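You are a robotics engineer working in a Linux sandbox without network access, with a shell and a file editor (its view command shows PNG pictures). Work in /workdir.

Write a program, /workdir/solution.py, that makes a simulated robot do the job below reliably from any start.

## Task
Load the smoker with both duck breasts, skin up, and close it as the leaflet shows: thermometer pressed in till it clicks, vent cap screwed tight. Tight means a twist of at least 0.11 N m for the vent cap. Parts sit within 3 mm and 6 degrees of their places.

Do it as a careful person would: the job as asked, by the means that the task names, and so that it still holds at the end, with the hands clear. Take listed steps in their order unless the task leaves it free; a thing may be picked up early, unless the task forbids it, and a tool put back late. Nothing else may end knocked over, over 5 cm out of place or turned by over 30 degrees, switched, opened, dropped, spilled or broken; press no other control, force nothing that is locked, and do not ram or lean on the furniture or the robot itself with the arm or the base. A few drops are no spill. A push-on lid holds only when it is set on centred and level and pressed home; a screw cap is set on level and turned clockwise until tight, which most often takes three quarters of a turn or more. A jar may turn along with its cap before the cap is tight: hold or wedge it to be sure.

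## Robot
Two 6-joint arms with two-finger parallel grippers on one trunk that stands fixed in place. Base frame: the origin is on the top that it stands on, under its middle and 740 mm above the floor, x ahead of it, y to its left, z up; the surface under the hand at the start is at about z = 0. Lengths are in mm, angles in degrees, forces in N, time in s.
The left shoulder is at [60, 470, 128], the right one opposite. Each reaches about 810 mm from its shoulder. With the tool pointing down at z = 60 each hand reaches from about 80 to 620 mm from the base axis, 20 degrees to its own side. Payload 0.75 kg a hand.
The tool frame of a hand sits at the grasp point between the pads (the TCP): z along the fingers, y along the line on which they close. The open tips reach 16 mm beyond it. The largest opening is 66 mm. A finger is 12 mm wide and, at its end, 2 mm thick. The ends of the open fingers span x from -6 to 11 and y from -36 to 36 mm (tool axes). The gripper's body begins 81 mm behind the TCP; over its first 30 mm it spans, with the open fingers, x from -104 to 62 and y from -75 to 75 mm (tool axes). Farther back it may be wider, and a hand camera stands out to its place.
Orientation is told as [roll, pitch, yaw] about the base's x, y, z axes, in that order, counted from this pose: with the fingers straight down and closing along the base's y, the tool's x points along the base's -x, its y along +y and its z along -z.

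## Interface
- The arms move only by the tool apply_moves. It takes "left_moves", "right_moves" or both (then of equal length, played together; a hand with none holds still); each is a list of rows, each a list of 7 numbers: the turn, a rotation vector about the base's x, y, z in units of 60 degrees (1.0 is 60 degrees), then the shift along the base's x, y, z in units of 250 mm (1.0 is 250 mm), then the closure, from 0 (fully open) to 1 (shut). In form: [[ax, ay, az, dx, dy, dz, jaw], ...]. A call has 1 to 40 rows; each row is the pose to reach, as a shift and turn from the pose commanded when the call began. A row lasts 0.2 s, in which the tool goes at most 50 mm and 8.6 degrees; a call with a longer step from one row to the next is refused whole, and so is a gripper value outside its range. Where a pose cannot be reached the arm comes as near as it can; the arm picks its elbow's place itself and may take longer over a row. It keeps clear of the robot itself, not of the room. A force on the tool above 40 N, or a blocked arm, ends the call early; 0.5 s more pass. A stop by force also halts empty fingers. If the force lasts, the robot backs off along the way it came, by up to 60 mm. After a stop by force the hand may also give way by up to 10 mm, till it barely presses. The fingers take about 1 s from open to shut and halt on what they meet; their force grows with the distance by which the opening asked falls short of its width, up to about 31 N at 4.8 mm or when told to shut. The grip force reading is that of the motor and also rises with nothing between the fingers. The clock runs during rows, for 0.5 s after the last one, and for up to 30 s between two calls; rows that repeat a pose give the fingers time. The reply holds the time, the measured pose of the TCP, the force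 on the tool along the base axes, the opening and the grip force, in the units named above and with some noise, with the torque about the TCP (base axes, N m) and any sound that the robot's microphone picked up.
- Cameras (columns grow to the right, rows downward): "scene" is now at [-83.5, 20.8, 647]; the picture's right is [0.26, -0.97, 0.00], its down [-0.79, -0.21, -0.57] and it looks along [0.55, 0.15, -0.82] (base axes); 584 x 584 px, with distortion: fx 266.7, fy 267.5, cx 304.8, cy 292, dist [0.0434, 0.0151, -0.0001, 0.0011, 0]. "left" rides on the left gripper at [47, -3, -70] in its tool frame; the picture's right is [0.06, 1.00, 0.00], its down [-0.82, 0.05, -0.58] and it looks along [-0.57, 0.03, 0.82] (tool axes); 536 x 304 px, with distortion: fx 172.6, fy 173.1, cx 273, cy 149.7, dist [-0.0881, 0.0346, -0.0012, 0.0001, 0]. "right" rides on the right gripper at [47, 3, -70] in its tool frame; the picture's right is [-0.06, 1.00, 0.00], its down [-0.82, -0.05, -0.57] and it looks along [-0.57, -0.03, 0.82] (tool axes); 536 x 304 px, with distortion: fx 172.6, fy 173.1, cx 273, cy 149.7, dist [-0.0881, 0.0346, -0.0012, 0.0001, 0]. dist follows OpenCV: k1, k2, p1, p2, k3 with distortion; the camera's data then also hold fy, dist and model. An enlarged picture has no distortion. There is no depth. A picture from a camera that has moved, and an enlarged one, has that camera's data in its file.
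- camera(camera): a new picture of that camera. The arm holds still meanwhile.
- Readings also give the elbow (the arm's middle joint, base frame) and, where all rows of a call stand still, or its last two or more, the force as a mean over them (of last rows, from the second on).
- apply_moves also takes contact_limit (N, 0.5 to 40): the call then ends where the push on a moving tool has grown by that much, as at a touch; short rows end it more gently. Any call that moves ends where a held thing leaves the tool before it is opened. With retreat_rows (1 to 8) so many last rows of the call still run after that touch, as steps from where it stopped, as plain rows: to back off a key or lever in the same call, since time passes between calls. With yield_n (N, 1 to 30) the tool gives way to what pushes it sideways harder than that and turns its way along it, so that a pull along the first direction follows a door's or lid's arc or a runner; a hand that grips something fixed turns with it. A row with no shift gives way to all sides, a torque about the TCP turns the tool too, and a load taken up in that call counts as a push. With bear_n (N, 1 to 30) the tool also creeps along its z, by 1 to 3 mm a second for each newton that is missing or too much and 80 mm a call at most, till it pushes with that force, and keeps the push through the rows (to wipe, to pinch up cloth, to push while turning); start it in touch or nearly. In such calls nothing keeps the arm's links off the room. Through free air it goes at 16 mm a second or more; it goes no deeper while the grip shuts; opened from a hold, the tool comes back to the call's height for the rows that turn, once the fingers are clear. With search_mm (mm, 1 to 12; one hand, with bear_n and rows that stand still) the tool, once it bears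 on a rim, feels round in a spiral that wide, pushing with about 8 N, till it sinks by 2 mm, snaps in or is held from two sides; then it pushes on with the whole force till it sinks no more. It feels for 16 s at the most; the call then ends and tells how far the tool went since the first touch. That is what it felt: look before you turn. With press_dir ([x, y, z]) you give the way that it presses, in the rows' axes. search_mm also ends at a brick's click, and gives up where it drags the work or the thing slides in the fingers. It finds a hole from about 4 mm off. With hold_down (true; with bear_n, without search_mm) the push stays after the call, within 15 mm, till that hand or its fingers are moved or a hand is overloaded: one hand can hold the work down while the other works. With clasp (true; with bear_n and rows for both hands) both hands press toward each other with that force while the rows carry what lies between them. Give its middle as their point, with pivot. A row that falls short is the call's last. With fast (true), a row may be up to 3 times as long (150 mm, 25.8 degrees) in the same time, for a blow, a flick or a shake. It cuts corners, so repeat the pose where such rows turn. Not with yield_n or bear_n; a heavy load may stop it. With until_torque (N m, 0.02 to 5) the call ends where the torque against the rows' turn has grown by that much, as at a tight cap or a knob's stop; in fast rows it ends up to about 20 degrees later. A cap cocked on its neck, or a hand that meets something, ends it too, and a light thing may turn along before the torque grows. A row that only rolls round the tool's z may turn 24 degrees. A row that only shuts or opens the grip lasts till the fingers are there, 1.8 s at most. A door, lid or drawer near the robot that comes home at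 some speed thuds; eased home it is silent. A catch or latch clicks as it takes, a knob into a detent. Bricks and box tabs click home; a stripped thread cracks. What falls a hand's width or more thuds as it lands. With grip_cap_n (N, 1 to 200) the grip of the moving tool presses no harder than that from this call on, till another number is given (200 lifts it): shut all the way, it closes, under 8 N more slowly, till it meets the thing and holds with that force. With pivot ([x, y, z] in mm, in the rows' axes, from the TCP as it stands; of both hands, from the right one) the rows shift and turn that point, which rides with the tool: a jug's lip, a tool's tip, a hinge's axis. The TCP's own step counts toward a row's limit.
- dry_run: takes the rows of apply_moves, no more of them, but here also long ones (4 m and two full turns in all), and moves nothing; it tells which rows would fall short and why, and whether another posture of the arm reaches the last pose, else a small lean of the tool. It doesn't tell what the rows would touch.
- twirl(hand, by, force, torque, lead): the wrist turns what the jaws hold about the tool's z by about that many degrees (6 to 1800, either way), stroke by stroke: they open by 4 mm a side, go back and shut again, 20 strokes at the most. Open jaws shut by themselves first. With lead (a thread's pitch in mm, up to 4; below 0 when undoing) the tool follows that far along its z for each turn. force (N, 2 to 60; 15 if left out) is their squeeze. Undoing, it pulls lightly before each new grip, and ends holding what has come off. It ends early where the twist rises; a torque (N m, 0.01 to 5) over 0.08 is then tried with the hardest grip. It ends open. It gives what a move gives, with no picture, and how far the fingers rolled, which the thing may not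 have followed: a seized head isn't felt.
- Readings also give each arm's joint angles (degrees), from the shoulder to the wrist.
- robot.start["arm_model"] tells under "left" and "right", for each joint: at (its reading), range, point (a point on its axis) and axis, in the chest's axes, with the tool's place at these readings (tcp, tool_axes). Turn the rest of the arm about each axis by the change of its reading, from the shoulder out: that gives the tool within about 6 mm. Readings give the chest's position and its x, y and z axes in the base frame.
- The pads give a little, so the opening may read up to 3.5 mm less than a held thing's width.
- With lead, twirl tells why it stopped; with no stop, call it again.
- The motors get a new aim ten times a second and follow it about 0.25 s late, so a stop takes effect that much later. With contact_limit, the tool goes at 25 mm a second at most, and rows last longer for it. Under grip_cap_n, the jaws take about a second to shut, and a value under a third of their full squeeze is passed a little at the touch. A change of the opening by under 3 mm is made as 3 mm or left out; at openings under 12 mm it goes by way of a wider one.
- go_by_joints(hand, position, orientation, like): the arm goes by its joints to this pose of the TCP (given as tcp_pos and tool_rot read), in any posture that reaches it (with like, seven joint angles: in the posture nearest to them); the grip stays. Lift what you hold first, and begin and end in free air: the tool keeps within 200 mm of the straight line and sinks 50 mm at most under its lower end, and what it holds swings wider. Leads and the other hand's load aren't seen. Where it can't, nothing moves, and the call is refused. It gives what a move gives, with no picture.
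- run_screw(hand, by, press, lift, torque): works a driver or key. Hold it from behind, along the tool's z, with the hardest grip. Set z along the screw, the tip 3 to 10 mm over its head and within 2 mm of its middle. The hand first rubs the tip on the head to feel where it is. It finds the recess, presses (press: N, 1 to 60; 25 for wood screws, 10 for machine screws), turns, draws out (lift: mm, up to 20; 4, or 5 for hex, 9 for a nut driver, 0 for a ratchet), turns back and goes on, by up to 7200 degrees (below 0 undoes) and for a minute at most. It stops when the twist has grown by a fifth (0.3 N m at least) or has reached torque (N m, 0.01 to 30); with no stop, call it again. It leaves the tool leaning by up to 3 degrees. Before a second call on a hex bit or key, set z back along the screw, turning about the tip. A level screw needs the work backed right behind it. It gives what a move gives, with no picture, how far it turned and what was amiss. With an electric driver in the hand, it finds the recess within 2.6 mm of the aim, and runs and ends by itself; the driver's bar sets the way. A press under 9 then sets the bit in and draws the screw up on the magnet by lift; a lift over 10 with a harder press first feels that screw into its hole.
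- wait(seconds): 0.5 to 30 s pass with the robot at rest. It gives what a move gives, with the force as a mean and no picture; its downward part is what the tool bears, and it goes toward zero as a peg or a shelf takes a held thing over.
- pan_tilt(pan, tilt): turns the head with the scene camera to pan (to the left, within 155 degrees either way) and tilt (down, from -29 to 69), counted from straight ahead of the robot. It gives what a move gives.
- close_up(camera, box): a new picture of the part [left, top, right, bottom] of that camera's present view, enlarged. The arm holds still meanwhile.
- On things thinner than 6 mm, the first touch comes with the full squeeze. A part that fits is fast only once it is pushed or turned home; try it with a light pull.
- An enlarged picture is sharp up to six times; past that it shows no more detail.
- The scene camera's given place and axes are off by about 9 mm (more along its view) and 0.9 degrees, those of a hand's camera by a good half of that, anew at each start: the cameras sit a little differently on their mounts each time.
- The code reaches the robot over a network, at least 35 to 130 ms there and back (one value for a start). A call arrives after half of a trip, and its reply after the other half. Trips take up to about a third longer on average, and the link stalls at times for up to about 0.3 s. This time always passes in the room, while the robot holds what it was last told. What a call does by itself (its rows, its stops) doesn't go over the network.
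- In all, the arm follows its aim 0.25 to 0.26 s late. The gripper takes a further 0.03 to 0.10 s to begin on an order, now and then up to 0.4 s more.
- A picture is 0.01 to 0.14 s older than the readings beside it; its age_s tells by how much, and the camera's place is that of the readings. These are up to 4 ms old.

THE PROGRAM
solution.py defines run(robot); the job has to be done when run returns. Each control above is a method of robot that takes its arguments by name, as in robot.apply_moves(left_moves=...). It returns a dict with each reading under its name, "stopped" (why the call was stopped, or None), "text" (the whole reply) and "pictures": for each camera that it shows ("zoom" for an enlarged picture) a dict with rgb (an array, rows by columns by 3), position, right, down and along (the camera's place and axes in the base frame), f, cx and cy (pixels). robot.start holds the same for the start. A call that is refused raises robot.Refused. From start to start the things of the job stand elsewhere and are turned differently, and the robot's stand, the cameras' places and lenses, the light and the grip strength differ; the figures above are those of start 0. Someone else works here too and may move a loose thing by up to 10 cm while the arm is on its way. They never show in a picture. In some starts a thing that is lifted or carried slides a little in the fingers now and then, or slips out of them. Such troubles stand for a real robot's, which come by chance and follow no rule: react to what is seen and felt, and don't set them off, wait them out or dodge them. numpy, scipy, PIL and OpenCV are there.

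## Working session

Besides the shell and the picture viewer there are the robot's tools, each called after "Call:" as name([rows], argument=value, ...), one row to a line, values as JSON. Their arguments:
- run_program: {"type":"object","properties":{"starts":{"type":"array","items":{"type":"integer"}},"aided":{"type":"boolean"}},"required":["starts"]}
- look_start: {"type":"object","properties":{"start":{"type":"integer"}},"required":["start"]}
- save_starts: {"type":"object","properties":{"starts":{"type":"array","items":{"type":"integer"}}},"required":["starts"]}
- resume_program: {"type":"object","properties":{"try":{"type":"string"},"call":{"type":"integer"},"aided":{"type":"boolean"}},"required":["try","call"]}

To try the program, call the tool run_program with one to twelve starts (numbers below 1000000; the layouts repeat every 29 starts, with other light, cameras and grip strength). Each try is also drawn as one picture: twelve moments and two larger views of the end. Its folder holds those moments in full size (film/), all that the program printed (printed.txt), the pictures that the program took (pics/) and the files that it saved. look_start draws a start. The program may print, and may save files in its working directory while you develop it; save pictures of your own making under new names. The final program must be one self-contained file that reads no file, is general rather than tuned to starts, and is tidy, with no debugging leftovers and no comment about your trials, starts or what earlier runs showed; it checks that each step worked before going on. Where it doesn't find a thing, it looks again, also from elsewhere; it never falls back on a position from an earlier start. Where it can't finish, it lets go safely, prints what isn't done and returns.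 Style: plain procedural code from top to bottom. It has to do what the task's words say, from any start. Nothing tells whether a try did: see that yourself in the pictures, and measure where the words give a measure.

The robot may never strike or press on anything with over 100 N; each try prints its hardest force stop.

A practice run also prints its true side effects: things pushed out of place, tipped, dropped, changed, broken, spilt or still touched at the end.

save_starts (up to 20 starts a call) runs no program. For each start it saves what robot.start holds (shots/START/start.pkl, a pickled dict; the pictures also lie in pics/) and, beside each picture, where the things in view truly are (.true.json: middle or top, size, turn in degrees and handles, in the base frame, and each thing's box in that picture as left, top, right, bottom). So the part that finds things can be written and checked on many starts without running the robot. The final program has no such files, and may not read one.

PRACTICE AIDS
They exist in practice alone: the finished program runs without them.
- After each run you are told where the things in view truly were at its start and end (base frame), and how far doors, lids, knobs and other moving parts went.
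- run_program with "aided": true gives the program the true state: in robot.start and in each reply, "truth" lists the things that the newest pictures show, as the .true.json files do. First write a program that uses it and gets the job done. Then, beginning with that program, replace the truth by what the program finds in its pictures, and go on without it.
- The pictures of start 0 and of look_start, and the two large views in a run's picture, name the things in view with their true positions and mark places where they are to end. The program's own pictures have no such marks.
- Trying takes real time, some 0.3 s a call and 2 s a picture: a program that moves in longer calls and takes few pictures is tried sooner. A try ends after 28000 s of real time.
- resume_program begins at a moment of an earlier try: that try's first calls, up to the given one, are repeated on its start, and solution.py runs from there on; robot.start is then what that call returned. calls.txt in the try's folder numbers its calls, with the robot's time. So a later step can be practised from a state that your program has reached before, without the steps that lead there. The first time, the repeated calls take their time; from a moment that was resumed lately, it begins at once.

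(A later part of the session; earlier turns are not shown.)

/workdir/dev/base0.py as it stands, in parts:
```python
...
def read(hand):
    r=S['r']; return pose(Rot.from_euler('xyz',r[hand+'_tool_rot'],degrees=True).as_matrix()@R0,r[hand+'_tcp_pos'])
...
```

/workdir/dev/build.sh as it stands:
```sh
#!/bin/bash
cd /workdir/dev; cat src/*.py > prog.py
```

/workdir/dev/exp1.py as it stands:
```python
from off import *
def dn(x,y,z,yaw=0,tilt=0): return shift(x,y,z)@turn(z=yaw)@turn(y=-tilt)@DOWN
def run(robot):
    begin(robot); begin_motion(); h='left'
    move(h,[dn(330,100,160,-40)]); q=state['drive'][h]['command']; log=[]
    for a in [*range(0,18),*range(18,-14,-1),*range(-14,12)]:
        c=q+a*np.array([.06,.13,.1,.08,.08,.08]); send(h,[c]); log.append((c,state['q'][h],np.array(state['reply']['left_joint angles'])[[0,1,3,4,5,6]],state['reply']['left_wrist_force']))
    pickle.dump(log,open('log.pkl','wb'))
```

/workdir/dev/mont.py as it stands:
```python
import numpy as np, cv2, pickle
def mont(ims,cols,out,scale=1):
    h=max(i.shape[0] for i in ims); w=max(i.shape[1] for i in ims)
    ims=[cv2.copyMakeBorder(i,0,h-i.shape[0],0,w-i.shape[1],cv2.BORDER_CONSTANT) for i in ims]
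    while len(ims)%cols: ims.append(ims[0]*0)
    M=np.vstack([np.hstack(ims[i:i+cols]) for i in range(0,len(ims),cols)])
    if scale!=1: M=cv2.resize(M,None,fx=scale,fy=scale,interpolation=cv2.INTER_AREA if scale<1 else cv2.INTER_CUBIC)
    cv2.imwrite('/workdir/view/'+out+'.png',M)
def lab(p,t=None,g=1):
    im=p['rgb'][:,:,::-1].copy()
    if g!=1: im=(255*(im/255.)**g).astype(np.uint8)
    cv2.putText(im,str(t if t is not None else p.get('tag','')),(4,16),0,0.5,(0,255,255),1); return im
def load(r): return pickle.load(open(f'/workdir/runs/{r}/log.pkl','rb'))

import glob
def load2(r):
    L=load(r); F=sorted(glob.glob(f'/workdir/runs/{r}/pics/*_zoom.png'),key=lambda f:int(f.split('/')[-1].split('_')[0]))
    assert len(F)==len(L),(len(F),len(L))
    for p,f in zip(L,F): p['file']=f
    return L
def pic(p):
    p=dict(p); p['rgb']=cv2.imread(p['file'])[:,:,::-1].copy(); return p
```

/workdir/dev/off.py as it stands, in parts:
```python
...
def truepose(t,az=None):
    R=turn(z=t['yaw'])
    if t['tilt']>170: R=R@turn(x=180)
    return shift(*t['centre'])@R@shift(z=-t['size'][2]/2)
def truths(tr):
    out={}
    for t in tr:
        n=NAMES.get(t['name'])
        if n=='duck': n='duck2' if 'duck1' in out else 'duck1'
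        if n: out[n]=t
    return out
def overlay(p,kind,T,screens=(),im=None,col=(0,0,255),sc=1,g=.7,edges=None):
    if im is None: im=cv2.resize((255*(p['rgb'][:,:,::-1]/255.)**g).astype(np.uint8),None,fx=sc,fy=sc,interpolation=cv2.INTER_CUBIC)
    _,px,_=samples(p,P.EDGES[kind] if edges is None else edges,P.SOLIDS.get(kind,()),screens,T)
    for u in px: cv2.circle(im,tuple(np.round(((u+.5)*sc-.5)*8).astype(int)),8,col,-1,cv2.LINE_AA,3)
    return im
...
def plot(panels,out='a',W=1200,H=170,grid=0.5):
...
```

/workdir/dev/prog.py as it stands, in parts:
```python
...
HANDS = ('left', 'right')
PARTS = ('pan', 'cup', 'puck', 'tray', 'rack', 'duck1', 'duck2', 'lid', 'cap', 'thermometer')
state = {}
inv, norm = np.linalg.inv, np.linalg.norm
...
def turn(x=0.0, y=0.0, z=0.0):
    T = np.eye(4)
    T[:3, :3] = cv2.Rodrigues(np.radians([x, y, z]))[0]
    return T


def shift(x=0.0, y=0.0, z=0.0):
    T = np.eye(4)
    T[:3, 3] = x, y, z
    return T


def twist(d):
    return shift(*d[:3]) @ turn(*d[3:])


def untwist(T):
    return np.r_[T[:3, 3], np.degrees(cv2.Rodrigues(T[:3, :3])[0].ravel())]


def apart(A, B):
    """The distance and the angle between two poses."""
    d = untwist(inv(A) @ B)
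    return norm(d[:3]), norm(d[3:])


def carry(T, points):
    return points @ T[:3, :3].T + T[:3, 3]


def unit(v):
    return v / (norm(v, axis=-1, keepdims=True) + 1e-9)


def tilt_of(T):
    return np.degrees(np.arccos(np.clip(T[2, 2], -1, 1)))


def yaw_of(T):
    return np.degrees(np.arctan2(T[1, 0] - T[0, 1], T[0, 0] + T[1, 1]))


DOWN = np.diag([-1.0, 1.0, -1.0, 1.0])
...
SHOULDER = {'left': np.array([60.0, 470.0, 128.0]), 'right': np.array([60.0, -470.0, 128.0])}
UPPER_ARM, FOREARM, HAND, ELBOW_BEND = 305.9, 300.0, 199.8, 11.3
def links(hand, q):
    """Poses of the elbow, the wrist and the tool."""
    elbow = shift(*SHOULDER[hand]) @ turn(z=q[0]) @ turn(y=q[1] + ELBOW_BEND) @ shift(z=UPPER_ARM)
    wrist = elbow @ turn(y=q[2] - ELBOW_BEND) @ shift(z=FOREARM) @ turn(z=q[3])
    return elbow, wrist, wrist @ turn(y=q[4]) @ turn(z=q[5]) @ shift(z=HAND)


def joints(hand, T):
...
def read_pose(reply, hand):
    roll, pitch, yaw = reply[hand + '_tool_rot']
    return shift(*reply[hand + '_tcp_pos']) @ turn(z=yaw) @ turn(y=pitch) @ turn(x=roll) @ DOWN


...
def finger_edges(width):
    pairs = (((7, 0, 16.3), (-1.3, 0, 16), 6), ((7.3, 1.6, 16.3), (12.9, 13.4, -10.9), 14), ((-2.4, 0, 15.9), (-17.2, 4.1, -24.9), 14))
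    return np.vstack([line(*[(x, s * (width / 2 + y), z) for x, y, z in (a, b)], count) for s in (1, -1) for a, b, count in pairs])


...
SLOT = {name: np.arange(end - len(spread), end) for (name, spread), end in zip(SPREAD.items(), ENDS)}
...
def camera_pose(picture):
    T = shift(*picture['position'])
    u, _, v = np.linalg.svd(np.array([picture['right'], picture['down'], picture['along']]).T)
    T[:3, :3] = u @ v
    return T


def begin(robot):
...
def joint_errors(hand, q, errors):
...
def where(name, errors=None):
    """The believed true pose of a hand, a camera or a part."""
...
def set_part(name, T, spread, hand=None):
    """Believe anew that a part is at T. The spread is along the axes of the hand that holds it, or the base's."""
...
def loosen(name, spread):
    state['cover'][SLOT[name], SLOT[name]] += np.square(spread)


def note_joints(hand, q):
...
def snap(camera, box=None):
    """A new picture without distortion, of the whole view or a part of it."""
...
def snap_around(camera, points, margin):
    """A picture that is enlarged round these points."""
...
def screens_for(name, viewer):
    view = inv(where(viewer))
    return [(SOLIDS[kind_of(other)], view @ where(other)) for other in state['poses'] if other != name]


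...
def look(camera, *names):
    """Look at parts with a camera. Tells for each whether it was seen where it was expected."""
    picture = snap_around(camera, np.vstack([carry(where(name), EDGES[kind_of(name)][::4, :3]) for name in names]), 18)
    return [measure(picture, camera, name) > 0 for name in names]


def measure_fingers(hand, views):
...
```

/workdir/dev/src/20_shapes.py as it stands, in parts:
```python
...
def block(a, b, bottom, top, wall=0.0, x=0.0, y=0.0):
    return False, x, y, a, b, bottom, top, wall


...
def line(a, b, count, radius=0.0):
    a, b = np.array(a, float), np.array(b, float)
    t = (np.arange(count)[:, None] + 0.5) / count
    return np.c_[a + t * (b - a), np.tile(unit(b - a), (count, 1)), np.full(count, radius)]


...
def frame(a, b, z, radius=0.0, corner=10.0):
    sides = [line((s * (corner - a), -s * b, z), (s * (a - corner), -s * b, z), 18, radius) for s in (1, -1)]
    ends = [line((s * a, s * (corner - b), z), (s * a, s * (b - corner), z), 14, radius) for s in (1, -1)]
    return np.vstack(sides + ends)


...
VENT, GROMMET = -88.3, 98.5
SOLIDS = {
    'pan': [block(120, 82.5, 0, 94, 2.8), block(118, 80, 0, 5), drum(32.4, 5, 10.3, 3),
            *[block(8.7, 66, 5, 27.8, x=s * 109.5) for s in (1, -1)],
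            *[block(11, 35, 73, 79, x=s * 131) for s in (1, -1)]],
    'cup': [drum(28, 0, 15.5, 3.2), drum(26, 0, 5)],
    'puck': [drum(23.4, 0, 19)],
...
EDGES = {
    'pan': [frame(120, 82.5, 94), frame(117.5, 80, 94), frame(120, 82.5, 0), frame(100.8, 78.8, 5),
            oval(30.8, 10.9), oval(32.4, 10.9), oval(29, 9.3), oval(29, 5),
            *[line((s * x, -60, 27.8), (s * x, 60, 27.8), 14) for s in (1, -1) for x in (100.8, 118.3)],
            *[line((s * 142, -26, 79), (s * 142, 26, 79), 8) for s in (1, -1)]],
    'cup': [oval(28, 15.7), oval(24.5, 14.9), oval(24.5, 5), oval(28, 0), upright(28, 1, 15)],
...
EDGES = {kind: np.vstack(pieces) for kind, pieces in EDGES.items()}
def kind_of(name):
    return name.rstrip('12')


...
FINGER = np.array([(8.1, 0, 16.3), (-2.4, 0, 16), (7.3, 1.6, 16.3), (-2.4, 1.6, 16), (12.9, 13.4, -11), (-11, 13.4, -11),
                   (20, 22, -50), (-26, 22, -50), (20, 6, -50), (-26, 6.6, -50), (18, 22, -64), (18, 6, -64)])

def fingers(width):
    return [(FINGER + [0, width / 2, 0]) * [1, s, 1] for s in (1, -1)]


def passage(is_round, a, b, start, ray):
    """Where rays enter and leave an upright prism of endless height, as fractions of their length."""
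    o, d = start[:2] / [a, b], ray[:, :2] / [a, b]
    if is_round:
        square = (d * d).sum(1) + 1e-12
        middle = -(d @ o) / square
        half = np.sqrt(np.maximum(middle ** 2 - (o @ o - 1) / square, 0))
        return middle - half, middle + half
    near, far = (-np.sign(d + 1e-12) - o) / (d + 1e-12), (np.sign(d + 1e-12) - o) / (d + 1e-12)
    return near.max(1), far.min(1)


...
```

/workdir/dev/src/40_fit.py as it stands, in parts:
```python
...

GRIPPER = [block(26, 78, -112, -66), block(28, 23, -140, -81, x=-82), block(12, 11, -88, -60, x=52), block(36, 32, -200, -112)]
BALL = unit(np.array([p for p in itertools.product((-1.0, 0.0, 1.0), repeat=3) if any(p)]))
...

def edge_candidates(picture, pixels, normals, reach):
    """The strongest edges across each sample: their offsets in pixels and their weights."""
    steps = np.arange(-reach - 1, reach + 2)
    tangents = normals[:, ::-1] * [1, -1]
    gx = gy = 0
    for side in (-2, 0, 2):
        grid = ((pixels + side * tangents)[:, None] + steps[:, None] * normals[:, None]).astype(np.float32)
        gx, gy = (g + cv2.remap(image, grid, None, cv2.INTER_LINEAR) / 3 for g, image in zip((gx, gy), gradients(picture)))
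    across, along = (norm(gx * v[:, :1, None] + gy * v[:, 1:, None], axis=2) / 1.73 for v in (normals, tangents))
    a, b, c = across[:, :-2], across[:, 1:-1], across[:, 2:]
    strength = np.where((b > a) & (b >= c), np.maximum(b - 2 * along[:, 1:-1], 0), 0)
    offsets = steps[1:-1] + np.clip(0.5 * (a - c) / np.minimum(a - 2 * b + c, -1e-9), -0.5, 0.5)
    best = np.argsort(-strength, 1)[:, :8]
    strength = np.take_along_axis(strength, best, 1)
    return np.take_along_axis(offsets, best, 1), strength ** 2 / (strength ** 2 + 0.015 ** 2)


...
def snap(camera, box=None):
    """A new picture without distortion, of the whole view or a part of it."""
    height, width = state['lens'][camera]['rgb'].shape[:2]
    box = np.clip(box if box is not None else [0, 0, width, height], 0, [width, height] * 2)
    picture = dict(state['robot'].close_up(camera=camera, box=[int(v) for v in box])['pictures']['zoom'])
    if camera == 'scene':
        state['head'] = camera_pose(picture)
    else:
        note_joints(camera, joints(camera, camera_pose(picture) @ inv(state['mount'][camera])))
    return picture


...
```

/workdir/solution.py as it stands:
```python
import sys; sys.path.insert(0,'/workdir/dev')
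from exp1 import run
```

Call:
run_program(starts=[21])

```text
start 21: the program ran to its end; ended at 67 s after 77 calls; force stops 0; side effects: none; picture: runs/011_start21/film.png
truly, at the start (base frame, mm): smoker pan middle [308.0, 120.0, 47.0], turned -90.0 degrees; steel cup middle [448.0, 320.0, 17.0], turned 14.0 degrees; oak chip puck middle [279.0, 306.0, 19.0], turned 97.0 degrees; drip tray middle [295.0, 510.0, 20.0], turned -90.0 degrees; wire rack middle [460.0, 510.0, 37.0], turned -90.0 degrees; duck breast middle [264.0, -167.0, 22.0], turned -86.0 degrees; duck breast middle [263.0, -257.0, 22.0], turned -94.0 degrees; smoker lid middle [495.0, -243.0, 29.0], turned -22.0 degrees; dial thermometer middle [126.0, -311.0, 25.0], turned 37.0 degrees; vent cap middle [215.0, -69.0, 18.0], turned 23.0 degrees; rack board middle [373.0, 465.0, 5.0], turned -90.0 degrees; duck board middle [357.0, -213.0, 22.0], turned -91.0 degrees; smoker leaflet middle [649.0, 123.0, 133.0], turned -90.0 degrees
truly, at the end (base frame, mm): smoker pan middle [308.0, 120.0, 47.0], turned -90.0 degrees; steel cup middle [448.0, 320.0, 17.0], turned 14.0 degrees; oak chip puck middle [279.0, 306.0, 19.0], turned 97.0 degrees; drip tray middle [295.0, 510.0, 20.0], turned -90.0 degrees; wire rack middle [460.0, 510.0, 37.0], turned -90.0 degrees; duck breast middle [264.0, -167.0, 22.0], turned -86.0 degrees; duck breast middle [263.0, -257.0, 22.0], turned -94.0 degrees; smoker lid middle [495.0, -243.0, 29.0], turned -22.0 degrees; dial thermometer middle [126.0, -311.0, 25.0], turned 37.0 degrees; vent cap middle [215.0, -69.0, 18.0], turned 23.0 degrees; duck board middle [357.0, -213.0, 22.0], turned -91.0 degrees; smoker leaflet middle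 [649.0, 123.0, 133.0], turned -90.0 degrees; rack board middle [373.0, 465.0, 5.0], turned -90.0 degrees
```

```bash
cd /workdir/dev; cat > a2.py <<'E'
from off import *
L=pickle.load(open(f'../runs/{sys.argv[1]}/log.pkl','rb'))
A=[np.array([l[k] for l in L]) for k in range(3)]
plot([[a[:,j]-a[:,j].mean() for a in A] for j in range(6)])
E
python a2.py 011_start21
```

```text
(no output)
```

View /workdir/view/a.png

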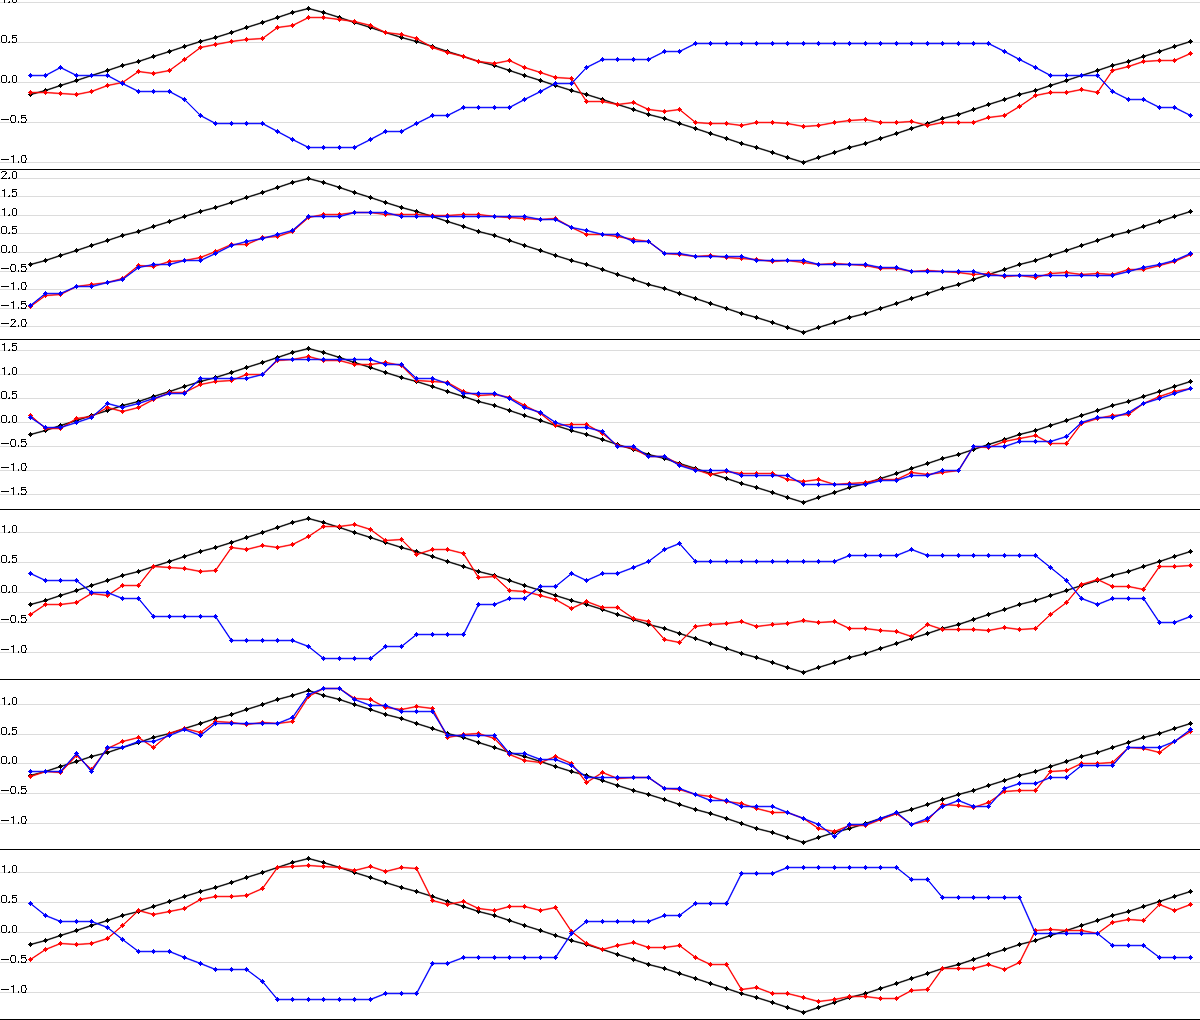

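```bash
cd /workdir/dev
python - <<'E'
import re
s=open('src/40_fit.py').read()
s=s.replace("""    if camera == 'scene':
        state['head'] = camera_pose(picture)
    else:
        note_joints(camera, joints(camera, camera_pose(picture) @ inv(state['mount'][camera])))
    return picture""","""    if camera == 'scene':
        state['head'] = camera_pose(picture)
    return picture""")
a=s.index("GRIPPER = ["); b=s.index("def edge_candidates")
s=s[:a]+s[b:]
open('src/40_fit.py','w').write(s)
s=open('src/20_shapes.py').read()
s=s.replace("""def passage(""","""GRIPPER = [block(30, 75, -112, -81), block(26, 23, -140, -81, x=-80), block(10, 10, -92, -66, x=53), block(36, 32, -200, -112)]
BALL = unit(np.array([p for p in itertools.product((-1.0, 0.0, 1.0), repeat=3) if any(p)]))


def corners(solid):
    _, x, y, a, b, bottom, top, _ = solid
    return np.array(list(itertools.product((x - a, x + a), (y - b, y + b), (bottom, top))))


def distance(solids, points):
    \"\"\"How far points are from the solids; below zero inside them.\"\"\"
    least = np.full(len(points), np.inf)
    for is_round, x, y, a, b, bottom, top, wall in solids:
        flat = abs(points[:, :2] - [x, y])
        side = (norm(flat / [a, b], axis=1) - 1) * min(a, b) if is_round else (flat - [a, b]).max(1)
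        side = np.maximum(side, -side - wall) if wall else side
        least = np.minimum(least, np.maximum(side, np.maximum(bottom - points[:, 2], points[:, 2] - top)))
    return least


def passage(""")
s=s.replace("(18, 22, -64), (18, 6, -64)])","(18, 24, -64), (18, 6, -64)])")
open('src/20_shapes.py','w').write(s)
E
cat > src/50_move.py <<'E'
# ---------------------------------------------------------------- moving
# A joint rests short of its command by a bias and, against its last motion, by its friction. Both are learnt.

FRICTION = np.array([0.2, 0.9, 0.3, 0.15, 0.2, 0.25])
SMALLEST_STEP = np.array([0.05, 0.06, 0.06, 0.1, 0.1, 0.1])


def begin_motion():
    state['drive'] = {hand: dict(command=state['q'][hand].copy(), jaw=0.0, sense=np.zeros(6), lag=np.c_[np.zeros(6), FRICTION],
                                 cover=np.array([np.diag([0.5, 0.3 * f]) ** 2 for f in FRICTION])) for hand in HANDS}


def note_reply(reply):
    state['reply'] = reply
    for hand in HANDS:
        note_joints(hand, joints(hand, read_pose(reply, hand)))


def forget_command(hand):
    """After a stop the robot commands about the pose that it has got to."""
    drive = state['drive'][hand]
    drive.update(command=state['q'][hand].copy(), sense=np.zeros(6))
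    drive['lag'][:, 0] = 0
    drive['cover'][:, 0, 0] += 0.25


def send(hand, aims, step=40.0, **options):
    """Command these joint angles in turn, in rows of at most so many mm. Tells whether all rows were played."""
    drive, rows = state['drive'][hand], []
    for a, b in zip([drive['command']] + aims, aims):
        for count in itertools.count(1):
            between = [a + (b - a) * i / count for i in range(count + 1)]
            tools = [links(hand, q)[2] for q in between]
            if all((np.array(apart(A, B)) <= [step, 8.2]).all() for A, B in zip(tools, tools[1:])):
                break
        rows += between[1:]
    while rows:
        origin, moves = links(hand, drive['command'])[2], []
        while rows and len(moves) < 40 and apart(origin, links(hand, rows[0])[2])[1] < 160:
            drive['command'] = rows.pop(0)
            T = links(hand, drive['command'])[2]
            moves.append(np.r_[untwist(T @ inv(origin))[3:] / 60, (T - origin)[:3, 3] / 250, drive['jaw']].tolist())
        note_reply(state['robot'].apply_moves(**{hand + '_moves': moves}, **options))
        if state['reply']['stopped']:
            forget_command(hand)
            return False
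    return True


def reading_for(hand, T):
    """The joint readings at which the tool is truly at T."""
    q = joints(hand, shift(*-state['errors'][SLOT[hand]][16:]) @ T)
    return q - joint_errors(hand, q, state['errors'])


def move(hand, path, step=40.0, free=True, **options):
    """Take the tool through these true poses. In free air the joints' lag is learnt on the way."""
    drive, begun = state['drive'][hand], state['q'][hand]
    aims, last, aim, sense = [], begun, drive['command'], drive['sense']
    for T in path:
        q = reading_for(hand, T)
        going = abs(q - last) > SMALLEST_STEP
        turning = going & (np.sign(q - last) != sense)
        sense = np.where(going, np.sign(q - last), sense)
        lag = drive['lag'][:, 0] + sense * drive['lag'][:, 1]
        if len(path) > 1 and not aims and turning.any():
            aims.append(np.where(turning, last + lag, aim))
        aim, last = np.where(going, q + lag, aim), np.where(going, q, last)
        aims.append(aim)
    drive['sense'] = sense
    done = send(hand, aims, step, **options)
    if done and free:
        for j in np.flatnonzero(last != begun):
            h, travel = np.array([1, sense[j]]), min(abs(last[j] - begun[j]), 30)
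            cover = drive['cover'][j] + np.diag([0.05 + 0.008 * travel, (0.04 + 0.004 * travel) * FRICTION[j]]) ** 2
            gain = cover @ h / (h @ cover @ h + 0.11 ** 2)
            drive['lag'][j] += gain * (drive['command'][j] - state['q'][hand][j] - h @ drive['lag'][j])
            drive['cover'][j] = cover - np.outer(gain, h @ cover)
        drive['lag'][:, 1] = np.clip(drive['lag'][:, 1], 0.3 * FRICTION, 2.5 * FRICTION)
    return done


def straight(A, B, spacing=12.0):
    """Poses along the straight way from A to B."""
    change = untwist(inv(A) @ B)
    count = int(max(norm(change[:3]) / spacing, norm(change[3:]) / 6)) + 1
    return [A @ twist(change * i / count) for i in range(1, count + 1)]


def glide(hand, T, **options):
    return move(hand, straight(where(hand), T), **options)


def align(hand, T, near, level=0.8, point=(0, 0, 0)):
    """Bring a point of the tool (tool frame) to its place at the pose T, sparing the coarse wrist joints."""
    point = np.array(point, float)
    for _ in range(8):
        now = where(hand)
        miss = carry(T, point) - carry(now, point)
        turned = apart(now, T)[1] > level
        if not turned and norm(miss * [1, 1, 0.5]) < near:
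            return True
        if not turned:
            q = joints(hand, now)
            tips = [carry(links(hand, q + change)[2], point) for change in np.eye(6)[[0, 1, 2]] * 0.1]
            q[:3] += 0.1 * np.linalg.solve((np.array(tips) - carry(links(hand, q)[2], point)).T, miss)
        if not glide(hand, T if turned else links(hand, q)[2]):
            return False
    return norm((carry(T, point) - carry(where(hand), point)) * [1, 1, 0.5]) < 2 * near


def set_jaw(hand, width, **options):
    drive = state['drive'][hand]
    drive['jaw'] = float(np.clip(1 - width / 66, 0, 1))
    send(hand, [drive['command']] * 2, **options)
    return state['reply'][hand + '_width']


E
cat > src/60_plan.py <<'E'
# ---------------------------------------------------------------- planning

BULK = {**SOLIDS, 'rack': SOLIDS['rack'] + [block(101.5, 65.5, 0, 25.5)]}
ROBOT_PARTS = [(True, 0, 0, 45, 45, 0, 700, 0), *[(True, 50, y, 95, 95, 0, 130, 0) for y in (-470, 470)]]
# Per kind: the height of the fingertips on the part, its width there and the squeeze.
GRIPS = {'cup': (7.5, 56, 20), 'puck': (11.2, 46.8, 20), 'tray': (6, 17.8, 200), 'rack': (42, 11.4, 200), 'duck': (3, 55, 6),
         'lid': (14, 37, 200), 'cap': (4, 31.6, 20), 'thermometer': (37, 44, 20)}
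SEATS = {'cup': ('pan', 0, 5), 'puck': ('pan', 0, 10), 'tray': ('pan', 0, 27.8), 'rack': ('pan', 0, 31.1), 'duck': ('pan', 50, 55.7),
         'lid': ('pan', 0, 87), 'cap': ('lid', VENT, 16), 'thermometer': ('lid', GROMMET, -16.5)}
ROUND = ('cup', 'puck', 'cap', 'thermometer')


def gripper_cloud(width):
    """Points on the gripper, each with the room that it needs."""
    points = []
    for solid in GRIPPER:
        ends = corners(solid)
        points += [line(a, b, int(norm(a - b) / 14) + 1)[:, :3] for a, b in itertools.combinations(ends, 2) if (a != b).sum() == 1] + [ends]
    for finger in fingers(width):
        points += [line(finger[i], finger[j], 7)[:, :3] for i, j in ((2, 4), (3, 5), (4, 6), (5, 7), (0, 8), (1, 9), (6, 10))] + [finger]
    points = np.vstack(points)
    return np.c_[points, np.interp(points[:, 2], [-80, -30, 8], [7, 3, 0])]


def clearance(cloud, poses, ignored=()):
    """The least room that a cloud has to spare at these poses."""
    points = np.vstack([carry(T, cloud[:, :3]) for T in poses])
    least = np.minimum(points[:, 2], distance(ROBOT_PARTS, points))
    things = [(BULK[kind_of(name)], where(name)) for name in state['poses'] if name not in ignored]
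    for solids, T in things + list(state['fixtures'].values()):
        least = np.minimum(least, distance(solids, carry(inv(T), points)))
    return (least - np.tile(cloud[:, 3], len(poses))).min()


def strain(hand, T):
    """A cost for the arm's posture at T; endless where it can't be taken."""
    span = norm(T[:3, 3] - HAND * T[:3, 2] - SHOULDER[hand])
    if not 170 < span < 594:
        return np.inf
    q = reading_for(hand, T)
    spare = np.minimum(q - [-140, -100, 15, -120, 12, -166], [140, 67, 172, 120, 122, 166] - q)
    return np.inf if spare.min() < 0 else (np.maximum(15 - spare, 0) ** 2).sum() / 100 + (max(span - 560, 0) / 18) ** 2 + abs(q[5]) / 200


def grasp_pose(kind, azimuth, lean, roll=0.0):
    """The tool's pose in the part's frame."""
    tips, width, _ = GRIPS[kind]
    T = turn(z=azimuth) @ turn(x=roll) @ turn(y=lean) @ DOWN @ shift(-2, 0, -10)
    if kind == 'rack':
        return shift(z=51.3) @ T
    return shift(z=tips - carry(T, FINGER[:2])[:, 2].min()) @ T


def grasps(kind):
    azimuths = (-90, 90) if kind in ('duck', 'rack') else range(0, 360, 15)
    rolls = (0, -10, 10, -20, 20, -30, 30) if kind == 'rack' else (0,)
    return [(grasp_pose(kind, azimuth, lean, roll), (np.hypot(lean, roll) / 18) ** 2)
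            for azimuth in azimuths for lean in range(-48, 49, 8) for roll in rolls]


def seats(name):
    """The poses, in the frame of the part that carries it, at which a part counts as being in its place."""
    kind = kind_of(name)
    _, x, z = SEATS[kind]
    sides = [x]
    if kind == 'duck':
        taken = [(inv(where('pan')) @ where(other))[0, 3] for other in state['fitted'] if kind_of(other) == 'duck' and other != name]
        sides = [side for side in (x, -x) if all(side * other < 0 for other in taken)]
    return [shift(side, 0, z) @ turn(z=yaw) for side in sides for yaw in range(0, 360, 15 if kind in ROUND else 180)]


def hover_height(name, T):
    """How far a part has to be lifted from the pose T to pass over the pan."""
    top = 94 if kind_of(name) not in ('cap', 'thermometer') else 112
    return max(top + 8 - T[2, 3], 20) if distance([block(140, 100, -10, 200)], carry(inv(where('pan')), T[None, :3, 3]))[0] < 0 else 30


def pick_cost(name, hand, grasp):
    T = where(name) @ grasp
    return max(strain(hand, T), strain(hand, shift(z=hover_height(name, where(name))) @ T), strain(hand, T @ shift(z=-45))) + (tilt_of(T @ DOWN) / 30) ** 2


def put_cost(name, hand, grasp, target):
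    return max(strain(hand, shift(z=z) @ target @ grasp) for z in (0, hover_height(name, target)))


def openings(kind):
    """How far the jaws open to take a part and to leave it."""
    width = GRIPS[kind][1]
    return min(width + 24, 66), min(width + 12, 66)


def best_ways(name, hands, choices, targets):
    """The free ways (cost, hand, grasp, target's number) to take a part and put it at one of the targets, cheapest first."""
    kind, ways, known = kind_of(name), [], {}
    for hand, (grasp, effort) in itertools.product(hands, choices):
        taking = 0 if name in state['held'] else pick_cost(name, hand, grasp)
        for number, (target, extra) in enumerate(targets if taking < np.inf else ()):
            key = hand, (np.round(target @ grasp, 1) + 0.0).tobytes()
            if key not in known:
                known[key] = put_cost(name, hand, grasp, target)
            if known[key] + extra < np.inf:
                ways.append((effort + taking + known[key] + extra, hand, grasp, number))
    wide, narrow = (gripper_cloud(width) for width in openings(kind))
    rated = []
    for cost, hand, grasp, number in sorted(ways, key=lambda way: way[0]):
        if rated and cost > min(way[0] for way in rated):
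            break
        take, leave = where(name) @ grasp, targets[number][0] @ grasp
        checks = [(narrow, [shift(z=z) @ leave for z in (0, 15, 30, 50)], (name,))]
        if name not in state['held']:
            checks.append((wide, [take @ shift(z=-z) for z in (0, 20, 45)] + [shift(z=30) @ take], ()))
        for cloud, poses, ignored in checks:
            key = (np.round(poses[0], 1) + 0.0).tobytes()
            if key not in known:
                known[key] = clearance(cloud, poses, ignored)
            cost += np.inf if known[key] < -0.5 else 0
        if cost < np.inf:
            rated.append((cost, hand, grasp, number))
    return sorted(rated, key=lambda way: way[0])


def within_reach(hand, T):
    """T, drawn toward the shoulder as far as the arm needs it."""
    wrist = T[:3, 3] - HAND * T[:3, 2] - SHOULDER[hand]
    radius = norm(wrist[:2])
    allowed = np.clip(radius, 120, np.sqrt(596 ** 2 - wrist[2] ** 2))
    return shift(*wrist[:2] * (allowed / radius - 1)) @ T


def travel(hand, goal):
    """Take the tool, with what it holds, to a pose in free air by a way that touches nothing."""
    start, goal = where(hand), within_reach(hand, goal)
    held = [name for name in state['held'] if state['held'][name] == hand]
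    cloud = gripper_cloud(state['reply'][hand + '_width'])[::2]
    for name in held:
        points = carry(inv(start) @ where(name), EDGES[kind_of(name)][::3, :3])
        cloud = np.vstack([cloud, np.c_[points, np.zeros(len(points))]])
    needed = min(15, clearance(cloud, [start, goal], held) - 2)
    routes = []
    for height, bow in itertools.product((0, 130, 160, 190, 230, 290), (0, 0.5, 1)):
        A, B = (within_reach(hand, shift(z=max(height - T[2, 3], 0)) @ T) for T in (start, goal))
        qa, qb = joints(hand, A), joints(hand, B)
        count = int(max(apart(A, B)[0] / 32, abs(qb - qa).max() / 6)) + 2
        route = straight(start, A, 25) if apart(start, A)[0] > 1 else []
        for s in np.arange(1, count + 1) / count:
            s = s - np.sin(2 * np.pi * s) / 16
            T = links(hand, qa + (qb - qa) * s)[2]
            T[:3, 3] = (A + (B - A) * s)[:3, 3]
            T[0, 3] += bow * np.sin(np.pi * s) * (320 - T[0, 3])
            route.append(within_reach(hand, T))
        route += straight(B, goal, 25) if apart(B, goal)[0] > 1 else []
        routes.append((min(clearance(cloud, route[1:-1] or route, held), needed), route))
        if routes[-1][0] >= needed:
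            break
    return move(hand, max(routes, key=lambda entry: entry[0])[1], step=48)


def park(hand):
    travel(hand, shift(260, SHOULDER[hand][1], 290) @ DOWN)


E
./build.sh; cat > t_plan.py <<'E'
from off import *
def setup(s):
    st=pickle.load(open(f'../shots/{s}/start.pkl','rb')); begin(types.SimpleNamespace(start=st))
    tr=json.load(open(glob.glob(f'../shots/{s}/pics/*scene*.true.json')[0]))['things']
    for n,t in truths(tr).items():
        T=truepose(t)
        if 30<t['tilt']<170: T=shift(*t['centre'])@turn(z=t['yaw'])@turn(x=t['tilt'])@shift(z=-25)
        set_part(n,T,np.ones(6))
    return tr
if __name__=='__main__':
  for s in range(29):
    tr=setup(s); out=[]; t0=time.time()
    lf=[t for t in tr if 'leaflet' in t['name']][0]
    for n in PARTS[1:]:
        base=where(SEATS[kind_of(n)][0]); S=[base@x for x in seats(n)]
        ex=[0]*len(S)
        if n=='lid': ex=[min(strain(h,T@shift(VENT,0,45)@turn(z=a)@DOWN) for h in HANDS for a in(0,90,-90)) for T in S]
        w=best_ways(n,HANDS,grasps(kind_of(n)),list(zip(S,ex)))
        if w: c,h,g,k=w[0]; out.append(f"{n[:3]} {h[0]}{tilt_of(g@DOWN):.0f}")
        else: k=int(np.argmin(ex)); out.append(f"{n[:3]} ---")
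        set_part(n,S[k],np.ones(6)); state['fitted'].add(n)
    print(s,*out,f'{time.time()-t0:.0f}s',lf['centre'][:2],lf['yaw'],sep=' | ')
E
python t_plan.py
```

```text
0 | cup l0 | puc l0 | tra l0 | rac l0 | duc --- | duc --- | lid l32 | cap l0 | the r32 | 5s | [643.0, 220.0] | -90.0
1 | cup l0 | puc l0 | tra l0 | rac l8 | duc --- | duc --- | lid r8 | cap r8 | the r16 | 3s | [641.0, 5.0] | -91.0
2 | cup l0 | puc l0 | tra l0 | rac l0 | duc --- | duc --- | lid r24 | cap r48 | the --- | 3s | [651.0, 86.0] | -90.0
3 | cup l0 | puc l0 | tra l0 | rac l0 | duc --- | duc --- | lid l32 | cap l0 | the l48 | 3s | [648.0, 229.0] | -89.0
4 | cup l0 | puc l0 | tra l0 | rac l0 | duc --- | duc --- | lid r24 | cap r8 | the r40 | 4s | [646.0, 106.0] | -90.0
5 | cup --- | puc l24 | tra l24 | rac l26 | duc --- | duc --- | lid r0 | cap r0 | the r16 | 4s | [593.0, -24.0] | -91.0
6 | cup l0 | puc l0 | tra l0 | rac l0 | duc --- | duc --- | lid l32 | cap l8 | the --- | 5s | [652.0, 222.0] | -90.0
7 | cup l0 | puc l0 | tra l0 | rac l0 | duc --- | duc --- | lid r32 | cap r16 | the --- | 3s | [648.0, 131.0] | -90.0
8 | cup l0 | puc l0 | tra l0 | rac l0 | duc --- | duc --- | lid r16 | cap r0 | the r32 | 3s | [643.0, 17.0] | -90.0Traceback (most recent call last):
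  File "/workdir/dev/t_plan.py", line 13, in <module>
    lf=[t for t in tr if 'leaflet' in t['name']][0]
       ~~~~~~~~~~~~~~~~~~~~~~~~~~~~~~~~~~~~~~~~~^^^
IndexError: list index out of range
```

```bash
cd /workdir/dev; sed -i "s/return min(width + 24, 66), min(width + 12, 66)/return min(width + 24, 66), width + (6 if kind == 'duck' else 10)/" src/60_plan.py
sed -i "s/    lf=\[t for t in tr if 'leaflet' in t\['name'\]\]\[0\]/    lf=([t for t in tr if 'leaflet' in t['name']]+[dict(centre=[],yaw=0)])[0]/" t_plan.py
./build.sh; python t_plan.py
```

```text
0 | cup l0 | puc l0 | tra l0 | rac l0 | duc l0 | duc --- | lid l32 | cap l0 | the r32 | 3s | [643.0, 220.0] | -90.0
1 | cup l0 | puc l0 | tra l0 | rac l8 | duc r0 | duc r0 | lid r8 | cap r8 | the r16 | 3s | [641.0, 5.0] | -91.0
2 | cup l0 | puc l0 | tra l0 | rac l0 | duc --- | duc --- | lid r24 | cap r48 | the --- | 3s | [651.0, 86.0] | -90.0
3 | cup l0 | puc l0 | tra l0 | rac l0 | duc l0 | duc --- | lid l32 | cap l0 | the l48 | 3s | [648.0, 229.0] | -89.0
4 | cup l0 | puc l0 | tra l0 | rac l0 | duc r0 | duc r40 | lid r24 | cap r8 | the r40 | 3s | [646.0, 106.0] | -90.0
5 | cup --- | puc l24 | tra l24 | rac l26 | duc r0 | duc r0 | lid r0 | cap r0 | the r16 | 4s | [593.0, -24.0] | -91.0
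6 | cup l0 | puc l0 | tra l0 | rac l0 | duc l32 | duc --- | lid l32 | cap l8 | the --- | 3s | [652.0, 222.0] | -90.0
7 | cup l0 | puc l0 | tra l0 | rac l0 | duc --- | duc --- | lid r32 | cap r16 | the --- | 3s | [648.0, 131.0] | -90.0
8 | cup l0 | puc l0 | tra l0 | rac l0 | duc r0 | duc r32 | lid r16 | cap r0 | the r32 | 3s | [643.0, 17.0] | -90.0
9 | cup l0 | puc l0 | tra l0 | rac l0 | duc l0 | duc --- | lid l32 | cap l0 | the r32 | 3s | [] | 0
10 | cup l8 | puc l8 | tra l8 | rac l13 | duc r0 | duc r0 | lid r0 | cap r0 | the r16 | 5s | [643.0, 20.0] | -90.0
11 | cup l0 | puc l0 | tra l0 | rac l10 | duc r0 | duc --- | lid r8 | cap r16 | the r8 | 4s | [651.0, 9.0] | -90.0
12 | cup l8 | puc l8 | tra l8 | rac l10 | duc r0 | duc r32 | lid r16 | cap r8 | the r24 | 3s | [643.0, 20.0] | -90.0
13 | cup l8 | puc l8 | tra l8 | rac l8 | duc r32 | duc r32 | lid r16 | cap r8 | the r40 | 3s | [643.0, 20.0] | -90.0
14 | cup l8 | puc l8 | tra l8 | rac l8 | duc r0 | duc r32 | lid r8 | cap r0 | the r32 | 3s | [644.0, 31.0] | -90.0
15 | cup l0 | puc l0 | tra l0 | rac l0 | duc l0 | duc --- | lid l24 | cap l0 | the r32 | 4s | [643.0, 220.0] | -90.0
16 | cup l0 | puc l0 | tra l0 | rac l0 | duc r40 | duc r40 | lid r32 | cap l8 | the r48 | 4s | [642.0, 140.0] | -90.0
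17 | cup l0 | puc l0 | tra l0 | rac l0 | duc r32 | duc r32 | lid r24 | cap r24 | the r32 | 4s | [643.0, 20.0] | -90.0
18 | cup l0 | puc l0 | tra l0 | rac l0 | duc r40 | duc --- | lid r32 | cap l0 | the r16 | 4s | [650.0, 147.0] | -89.0
19 | cup l0 | puc l0 | tra l0 | rac l0 | duc r0 | duc r32 | lid r8 | cap r24 | the r0 | 3s | [646.0, 36.0] | -89.0
20 | cup l0 | puc l0 | tra l0 | rac l0 | duc r32 | duc --- | lid r24 | cap l16 | the r16 | 3s | [647.0, 132.0] | -88.0
21 | cup l0 | puc l0 | tra l0 | rac l0 | duc r32 | duc --- | lid r32 | cap l8 | the --- | 3s | [649.0, 123.0] | -90.0
22 | cup l0 | puc l0 | tra l0 | rac l0 | duc l40 | duc --- | lid r32 | cap r16 | the --- | 3s | [643.0, 120.0] | -90.0
23 | cup l0 | puc l0 | tra l0 | rac l8 | duc r0 | duc r32 | lid r16 | cap r8 | the r32 | 4s | [643.0, 70.0] | -90.0
24 | cup l8 | puc l8 | tra l8 | rac l13 | duc r0 | duc r0 | lid r8 | cap r0 | the r16 | 5s | [652.0, -11.0] | -90.0
25 | cup l0 | puc l0 | tra l0 | rac l0 | duc --- | duc r32 | lid r24 | cap r32 | the r16 | 5s | [643.0, 120.0] | -90.0
26 | cup l8 | puc l8 | tra l8 | rac l8 | duc r32 | duc r32 | lid r16 | cap r8 | the --- | 5s | [644.0, 57.0] | -90.0
27 | cup l0 | puc l0 | tra l0 | rac l0 | duc r0 | duc r32 | lid r8 | cap r32 | the r0 | 5s | [641.0, -27.0] | -90.0
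28 | cup --- | puc l16 | tra l16 | rac l19 | duc r0 | duc r0 | lid r0 | cap r0 | the r8 | 7s | [648.0, -37.0] | -91.0
```

```bash
cd /workdir/dev; sed -i "s/    q = reading_for(hand, T)\n    spare/X/" src/60_plan.py; python - <<'E'
s=open('src/60_plan.py').read()
s=s.replace("    q = reading_for(hand, T)\n    spare","    q = joints(hand, T) - state['errors'][SLOT[hand][:6]]\n    spare")
open('src/60_plan.py','w').write(s)
E
cat > src/70_act.py <<'E'
# ---------------------------------------------------------------- taking and putting

LAST_PAUSE = {'cup': 9, 'puck': 14, 'tray': 5, 'rack': 5, 'duck': 5, 'lid': 11, 'cap': 12, 'thermometer': 37}


def calibrate_fingers(hand):
    """Find the hand camera's place from the fingers' edges."""
    views = []
    for width in (26, 66):
        edges = finger_edges(set_jaw(hand, width))
        views += [(snap(hand, box), edges) for box in (None, (170, 90, 375, 207))]
    state['mount'][hand] = inv(read_pose(state['reply'], hand)) @ camera_pose(views[-1][0])
    return measure_fingers(hand, views) > 0


def holds(name):
    width = GRIPS[kind_of(name)][1]
    return name in state['held'] and abs(state['reply'][state['held'][name] + '_width'] - width + 2) < 5


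def take(name, hand, grasp):
    """Close in on a part under the hand's camera, grip it and lift it."""
    kind = kind_of(name)
    set_jaw(hand, openings(kind)[0])
    for _ in range(3):
        align(hand, where(name) @ grasp @ shift(z=-32), 1.5, 1.5)
        loosen(name, [1, 1, 0.3, 0.3, 0.3, 1])
        if not all(look(hand, name)):
            return False
        if apart(where(hand), where(name) @ grasp @ shift(z=-32))[0] < 2.5:
            break
    glide(hand, where(name) @ grasp, step=12, free=False)
    if not all(look(hand, name)):
        return False
    goal = where(name) @ grasp
    if apart(where(hand), goal)[0] > 1.5:
        align(hand, shift(z=where(hand)[2, 3] - goal[2, 3]) @ goal, 1.2, 2.5)
    set_jaw(hand, 0, grip_cap_n=GRIPS[kind][2])
    set_part(name, where(name), [1.5, 1.5, 1.5, 2.5, 3, 2], hand)
    if holds(name):
        glide(hand, shift(z=hover_height(name, where(name))) @ where(hand), step=14)
    return holds(name) and look(hand, name)[0]


def offset(name, target):
    """How far a part is from its target: sideways, upward and by angle."""
    T = inv(target) @ where(name)
    return norm(T[:2, 3]), T[2, 3], tilt_of(T) if kind_of(name) in ROUND else apart(target, where(name))[1]


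def let_go(name):
    hand = state['held'][name]
    set_jaw(hand, openings(kind_of(name))[1], grip_cap_n=200)
    set_part(name, where(name), [2, 2, 1.5, 2, 2, 1.5])
    glide(hand, within_reach(hand, shift(z=max(hover_height(name, where(name)), 40)) @ where(hand)), step=14)


def put(name, carrier, seat):
    """Lower a held part on to its seat, which is given in the carrier's frame."""
    hand, kind = state['held'][name], kind_of(name)

    def goal(lift):
        return shift(z=lift) @ where(carrier) @ seat @ inv(state['poses'][name])

    def check():
        loosen(name, [0.7, 0.2, 0.7, 0.3, 1.5, 0.5])
        seen = look(hand, carrier, name)
        if kind in ('tray', 'rack', 'lid'):
            seen = np.logical_or(seen, look('scene', carrier, name))
        return all(seen)

    def steer(lift, near):
        for _ in range(5):
            align(hand, goal(lift), near * 0.7, 1.5 if kind in ROUND else 0.8, state['poses'][name][:3, 3])
            if not holds(name):
                return False
            seen = check()
            side, up, angle = offset(name, where(carrier) @ seat)
            if seen and side < near and abs(up - lift) < 2.5 and angle < 2:
                return True
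        return False

    hover = hover_height(name, where(carrier) @ seat)
    travel(hand, goal(hover))
    if not steer(hover, 1.5):
        return False
    for _ in range(4):
        glide(hand, goal(LAST_PAUSE[kind]), step=12)
        if not steer(LAST_PAUSE[kind], 1.0):
            return False
        glide(hand, goal(-1.5), step=6, free=False)
        check()
        side, up, angle = offset(name, where(carrier) @ seat)
        if side < 1.6 and up < 2.0:
            return True
    return False


E
./build.sh
cat > harness.py <<'E'
from off import *
LOG=open('log.txt','w'); N=[0]; VIEWS=[]
os.makedirs('ov',exist_ok=True)
def pr(*a): print(f"[{state['reply'].get('t',0):.0f}]",*a,file=LOG,flush=True)
def f1(v): return ' '.join(f'{x:.1f}' for x in np.ravel(v))
def wrap(name,after):
    g=getattr(P,name)
    def w(*a,**k):
        r=g(*a,**k); after(r,*a,**k); return r
    setattr(P,name,w); globals()[name]=w
_fit=P.fit; LAST={}
def fitw(views,T,root,*a,**k):
    r=_fit(views,T,root,*a,**k); LAST.update(T0=T,T=T@twist(root@r[0]),sup=r[2],m=norm(r[0]),d=root@r[0]); return r
P.fit=fitw
_snap=P.snap
def snapw(cam,box=None):
    p=_snap(cam,box); N[0]+=1; p['no']=N[0]; return p
P.snap=snapw
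def m_after(r,p,cam,name,*a,**k):
    q=LAST['sup'].mean() if len(LAST['sup']) else 0; sc=screens_for(name,cam+' camera')
    if 'no' not in p: return
    pr(f"  see#{p['no']} {cam[0]} {name} {'ok' if r else 'FAIL'} q{q:.2f} n{len(LAST['sup'])} m{LAST['m']:.1f} d {f1(LAST['d'])}")
    p['ov']=overlay(p,kind_of(name),LAST['T'],sc,im=p.get('ov'),col=(0,0,255) if 'ov' not in p else (0,255,0))
    im=p['ov'].copy(); cv2.putText(im,f"#{p['no']} {name} {q:.2f} t{state['reply'].get('t',0):.0f}",(4,16),0,.5,(0,255,255),1); cv2.imwrite(f"ov/{p['no']:03d}.jpg",im)
    VIEWS.append(dict(no=p['no'],name=name,cam=cam,T=LAST['T'],T0=LAST['T0'],q=q,ok=bool(r),sc=sc,f=p['f'],cx=p['cx'],cy=p['cy'],mask=np.packbits(p['mask']),held=name in state['held'],W=where(name)))
wrap('measure',m_after)
def r_after(r,reply):
    if reply.get('stopped'): pr('  STOP',reply['stopped'])
    t=reply.get('text','')
    for l in t.split('\n'):
        if any(w in l.lower() for w in('sound','click','thud','crack','short','felt')): pr('  TEXT',l[:200])
wrap('note_reply',r_after)
wrap('set_jaw',lambda r,h,w,**k: pr(f"  jaw {h[0]} {w:.0f} -> {r} F{state['reply'][h+'_gripper_force']}"))
wrap('offset',lambda r,n,T: pr('  off',n,f1(r)))
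for n in('take','put','calibrate_fingers'):
    if hasattr(P,n): wrap(n,lambda r,*a,n=n,**k: pr(n,[x for x in a if isinstance(x,str)],r))
def dump(): pickle.dump(VIEWS,open('views.pkl','wb'))
def report(robot):
    r=robot.close_up(camera='scene',box=[0,0,584,584])
    if not r.get('truth'): return
    tr=truths(r['truth']); pan=truepose(tr['pan'])
    for n,t in tr.items():
        d=inv(pan)@truepose(t)
        if n!='pan' and norm(d[:2,3])<125: pr('TRUE',n,f1(d[:3,3]),f"yaw {yaw_of(d):.0f} tilt {t['tilt']}")
E
cat > exp2.py <<'E'
from harness import *
import traceback
def show(name,hand):
    other=HANDS[hand=='left']; s=1 if hand=='left' else -1
    big=name in('tray','rack','lid')
    set_jaw(other,66)
    W=shift(230,s*20,215)@turn(z=0); T=W@inv(state['poses'][name]); 
    best=min((W@turn(z=a)@inv(state['poses'][name]) for a in (range(0,360,180) if big else range(0,360,20))),key=lambda T:strain(hand,T)+(0 if big else abs(T[1,0])))
    travel(hand,best)
    for el in ((0,-18) if name in('lid','cap','tray','thermometer') else (0,)):
        D=200 if big else 135
        C=shift(230,s*20,215+(8 if not big else 10))@turn(z=90*s)@turn(y=el)@shift(x=-D)@turn(y=90)@turn(z=90)@turn(x=-16)
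        T=C@inv(state['mount'][other]); pr('show',name,strain(other,T),joints(other,T))
        if strain(other,T)==np.inf and norm(joints(other,T)[3])>150: continue
        travel(other,T); loosen(name,[1,1,1,1,1,1]); look(other,name)
        if big: snap_around(other,carry(where(name),np.array([[0,0,15.]])),45); snap_around(other,carry(where(name),np.array([[100,-60*s,10.]])),45);snap_around(other,carry(where(name),np.array([[-100,-60*s,10.]])),45)
    park(other)
def run(robot):
  try:
    begin(robot); begin_motion(); rng=np.random.default_rng(0)
    for h in HANDS: move(h,straight(where(h),shift(260,SHOULDER[h][1],290)@DOWN,40))
    for h in HANDS: calibrate_fingers(h)
    for n,t in truths(robot.close_up(camera='scene',box=[0,0,584,584])['truth']).items():
        set_part(n,truepose(t),[3,3,.3,.15,.15,2] if n=='pan' else [5,5,2,2,2,3])
    pr(look('scene','pan')); c=where('pan')[:3,3]
    for h in HANDS:
        a=np.degrees(np.arctan2(*(c-SHOULDER[h])[1::-1]))
        for da,z in((0,200),(60,170)):
            travel(h,shift(c[0],c[1],z)@turn(z=a+da)@shift(x=-30)@DOWN); look(h,'pan')
        park(h)
    for n in PARTS[1:]:
        carrier=SEATS[kind_of(n)][0]; S=seats(n); TS=[where(carrier)@x for x in S]; ex=[0]*len(S)
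        if n=='lid': ex=[min(strain('right',T@shift(VENT,0,45)@turn(z=a)@DOWN) for a in(0,90,-90)) for T in TS]
        w=best_ways(n,HANDS,grasps(kind_of(n)),list(zip(TS,ex)))
        if not w: pr('no way',n); continue
        c,h,g,k=w[0]; pr('WAY',n,h,c,tilt_of(g@DOWN))
        travel(h,where(n)@g@shift(z=-70)); look(h,n)
        if not take(n,h,g): break
        show(n,h)
        ok=put(n,carrier,S[k]); let_go(n); state['fitted'].add(n); set_jaw(h,66); look(h,carrier,n); offset(n,where(carrier)@S[k])
        park(h); report(robot)
  except Exception: pr(traceback.format_exc())
  dump()
E
echo "import sys; sys.path.insert(0,'/workdir/dev')
from exp2 import run" > ../solution.py
```

```text
(no output)
```

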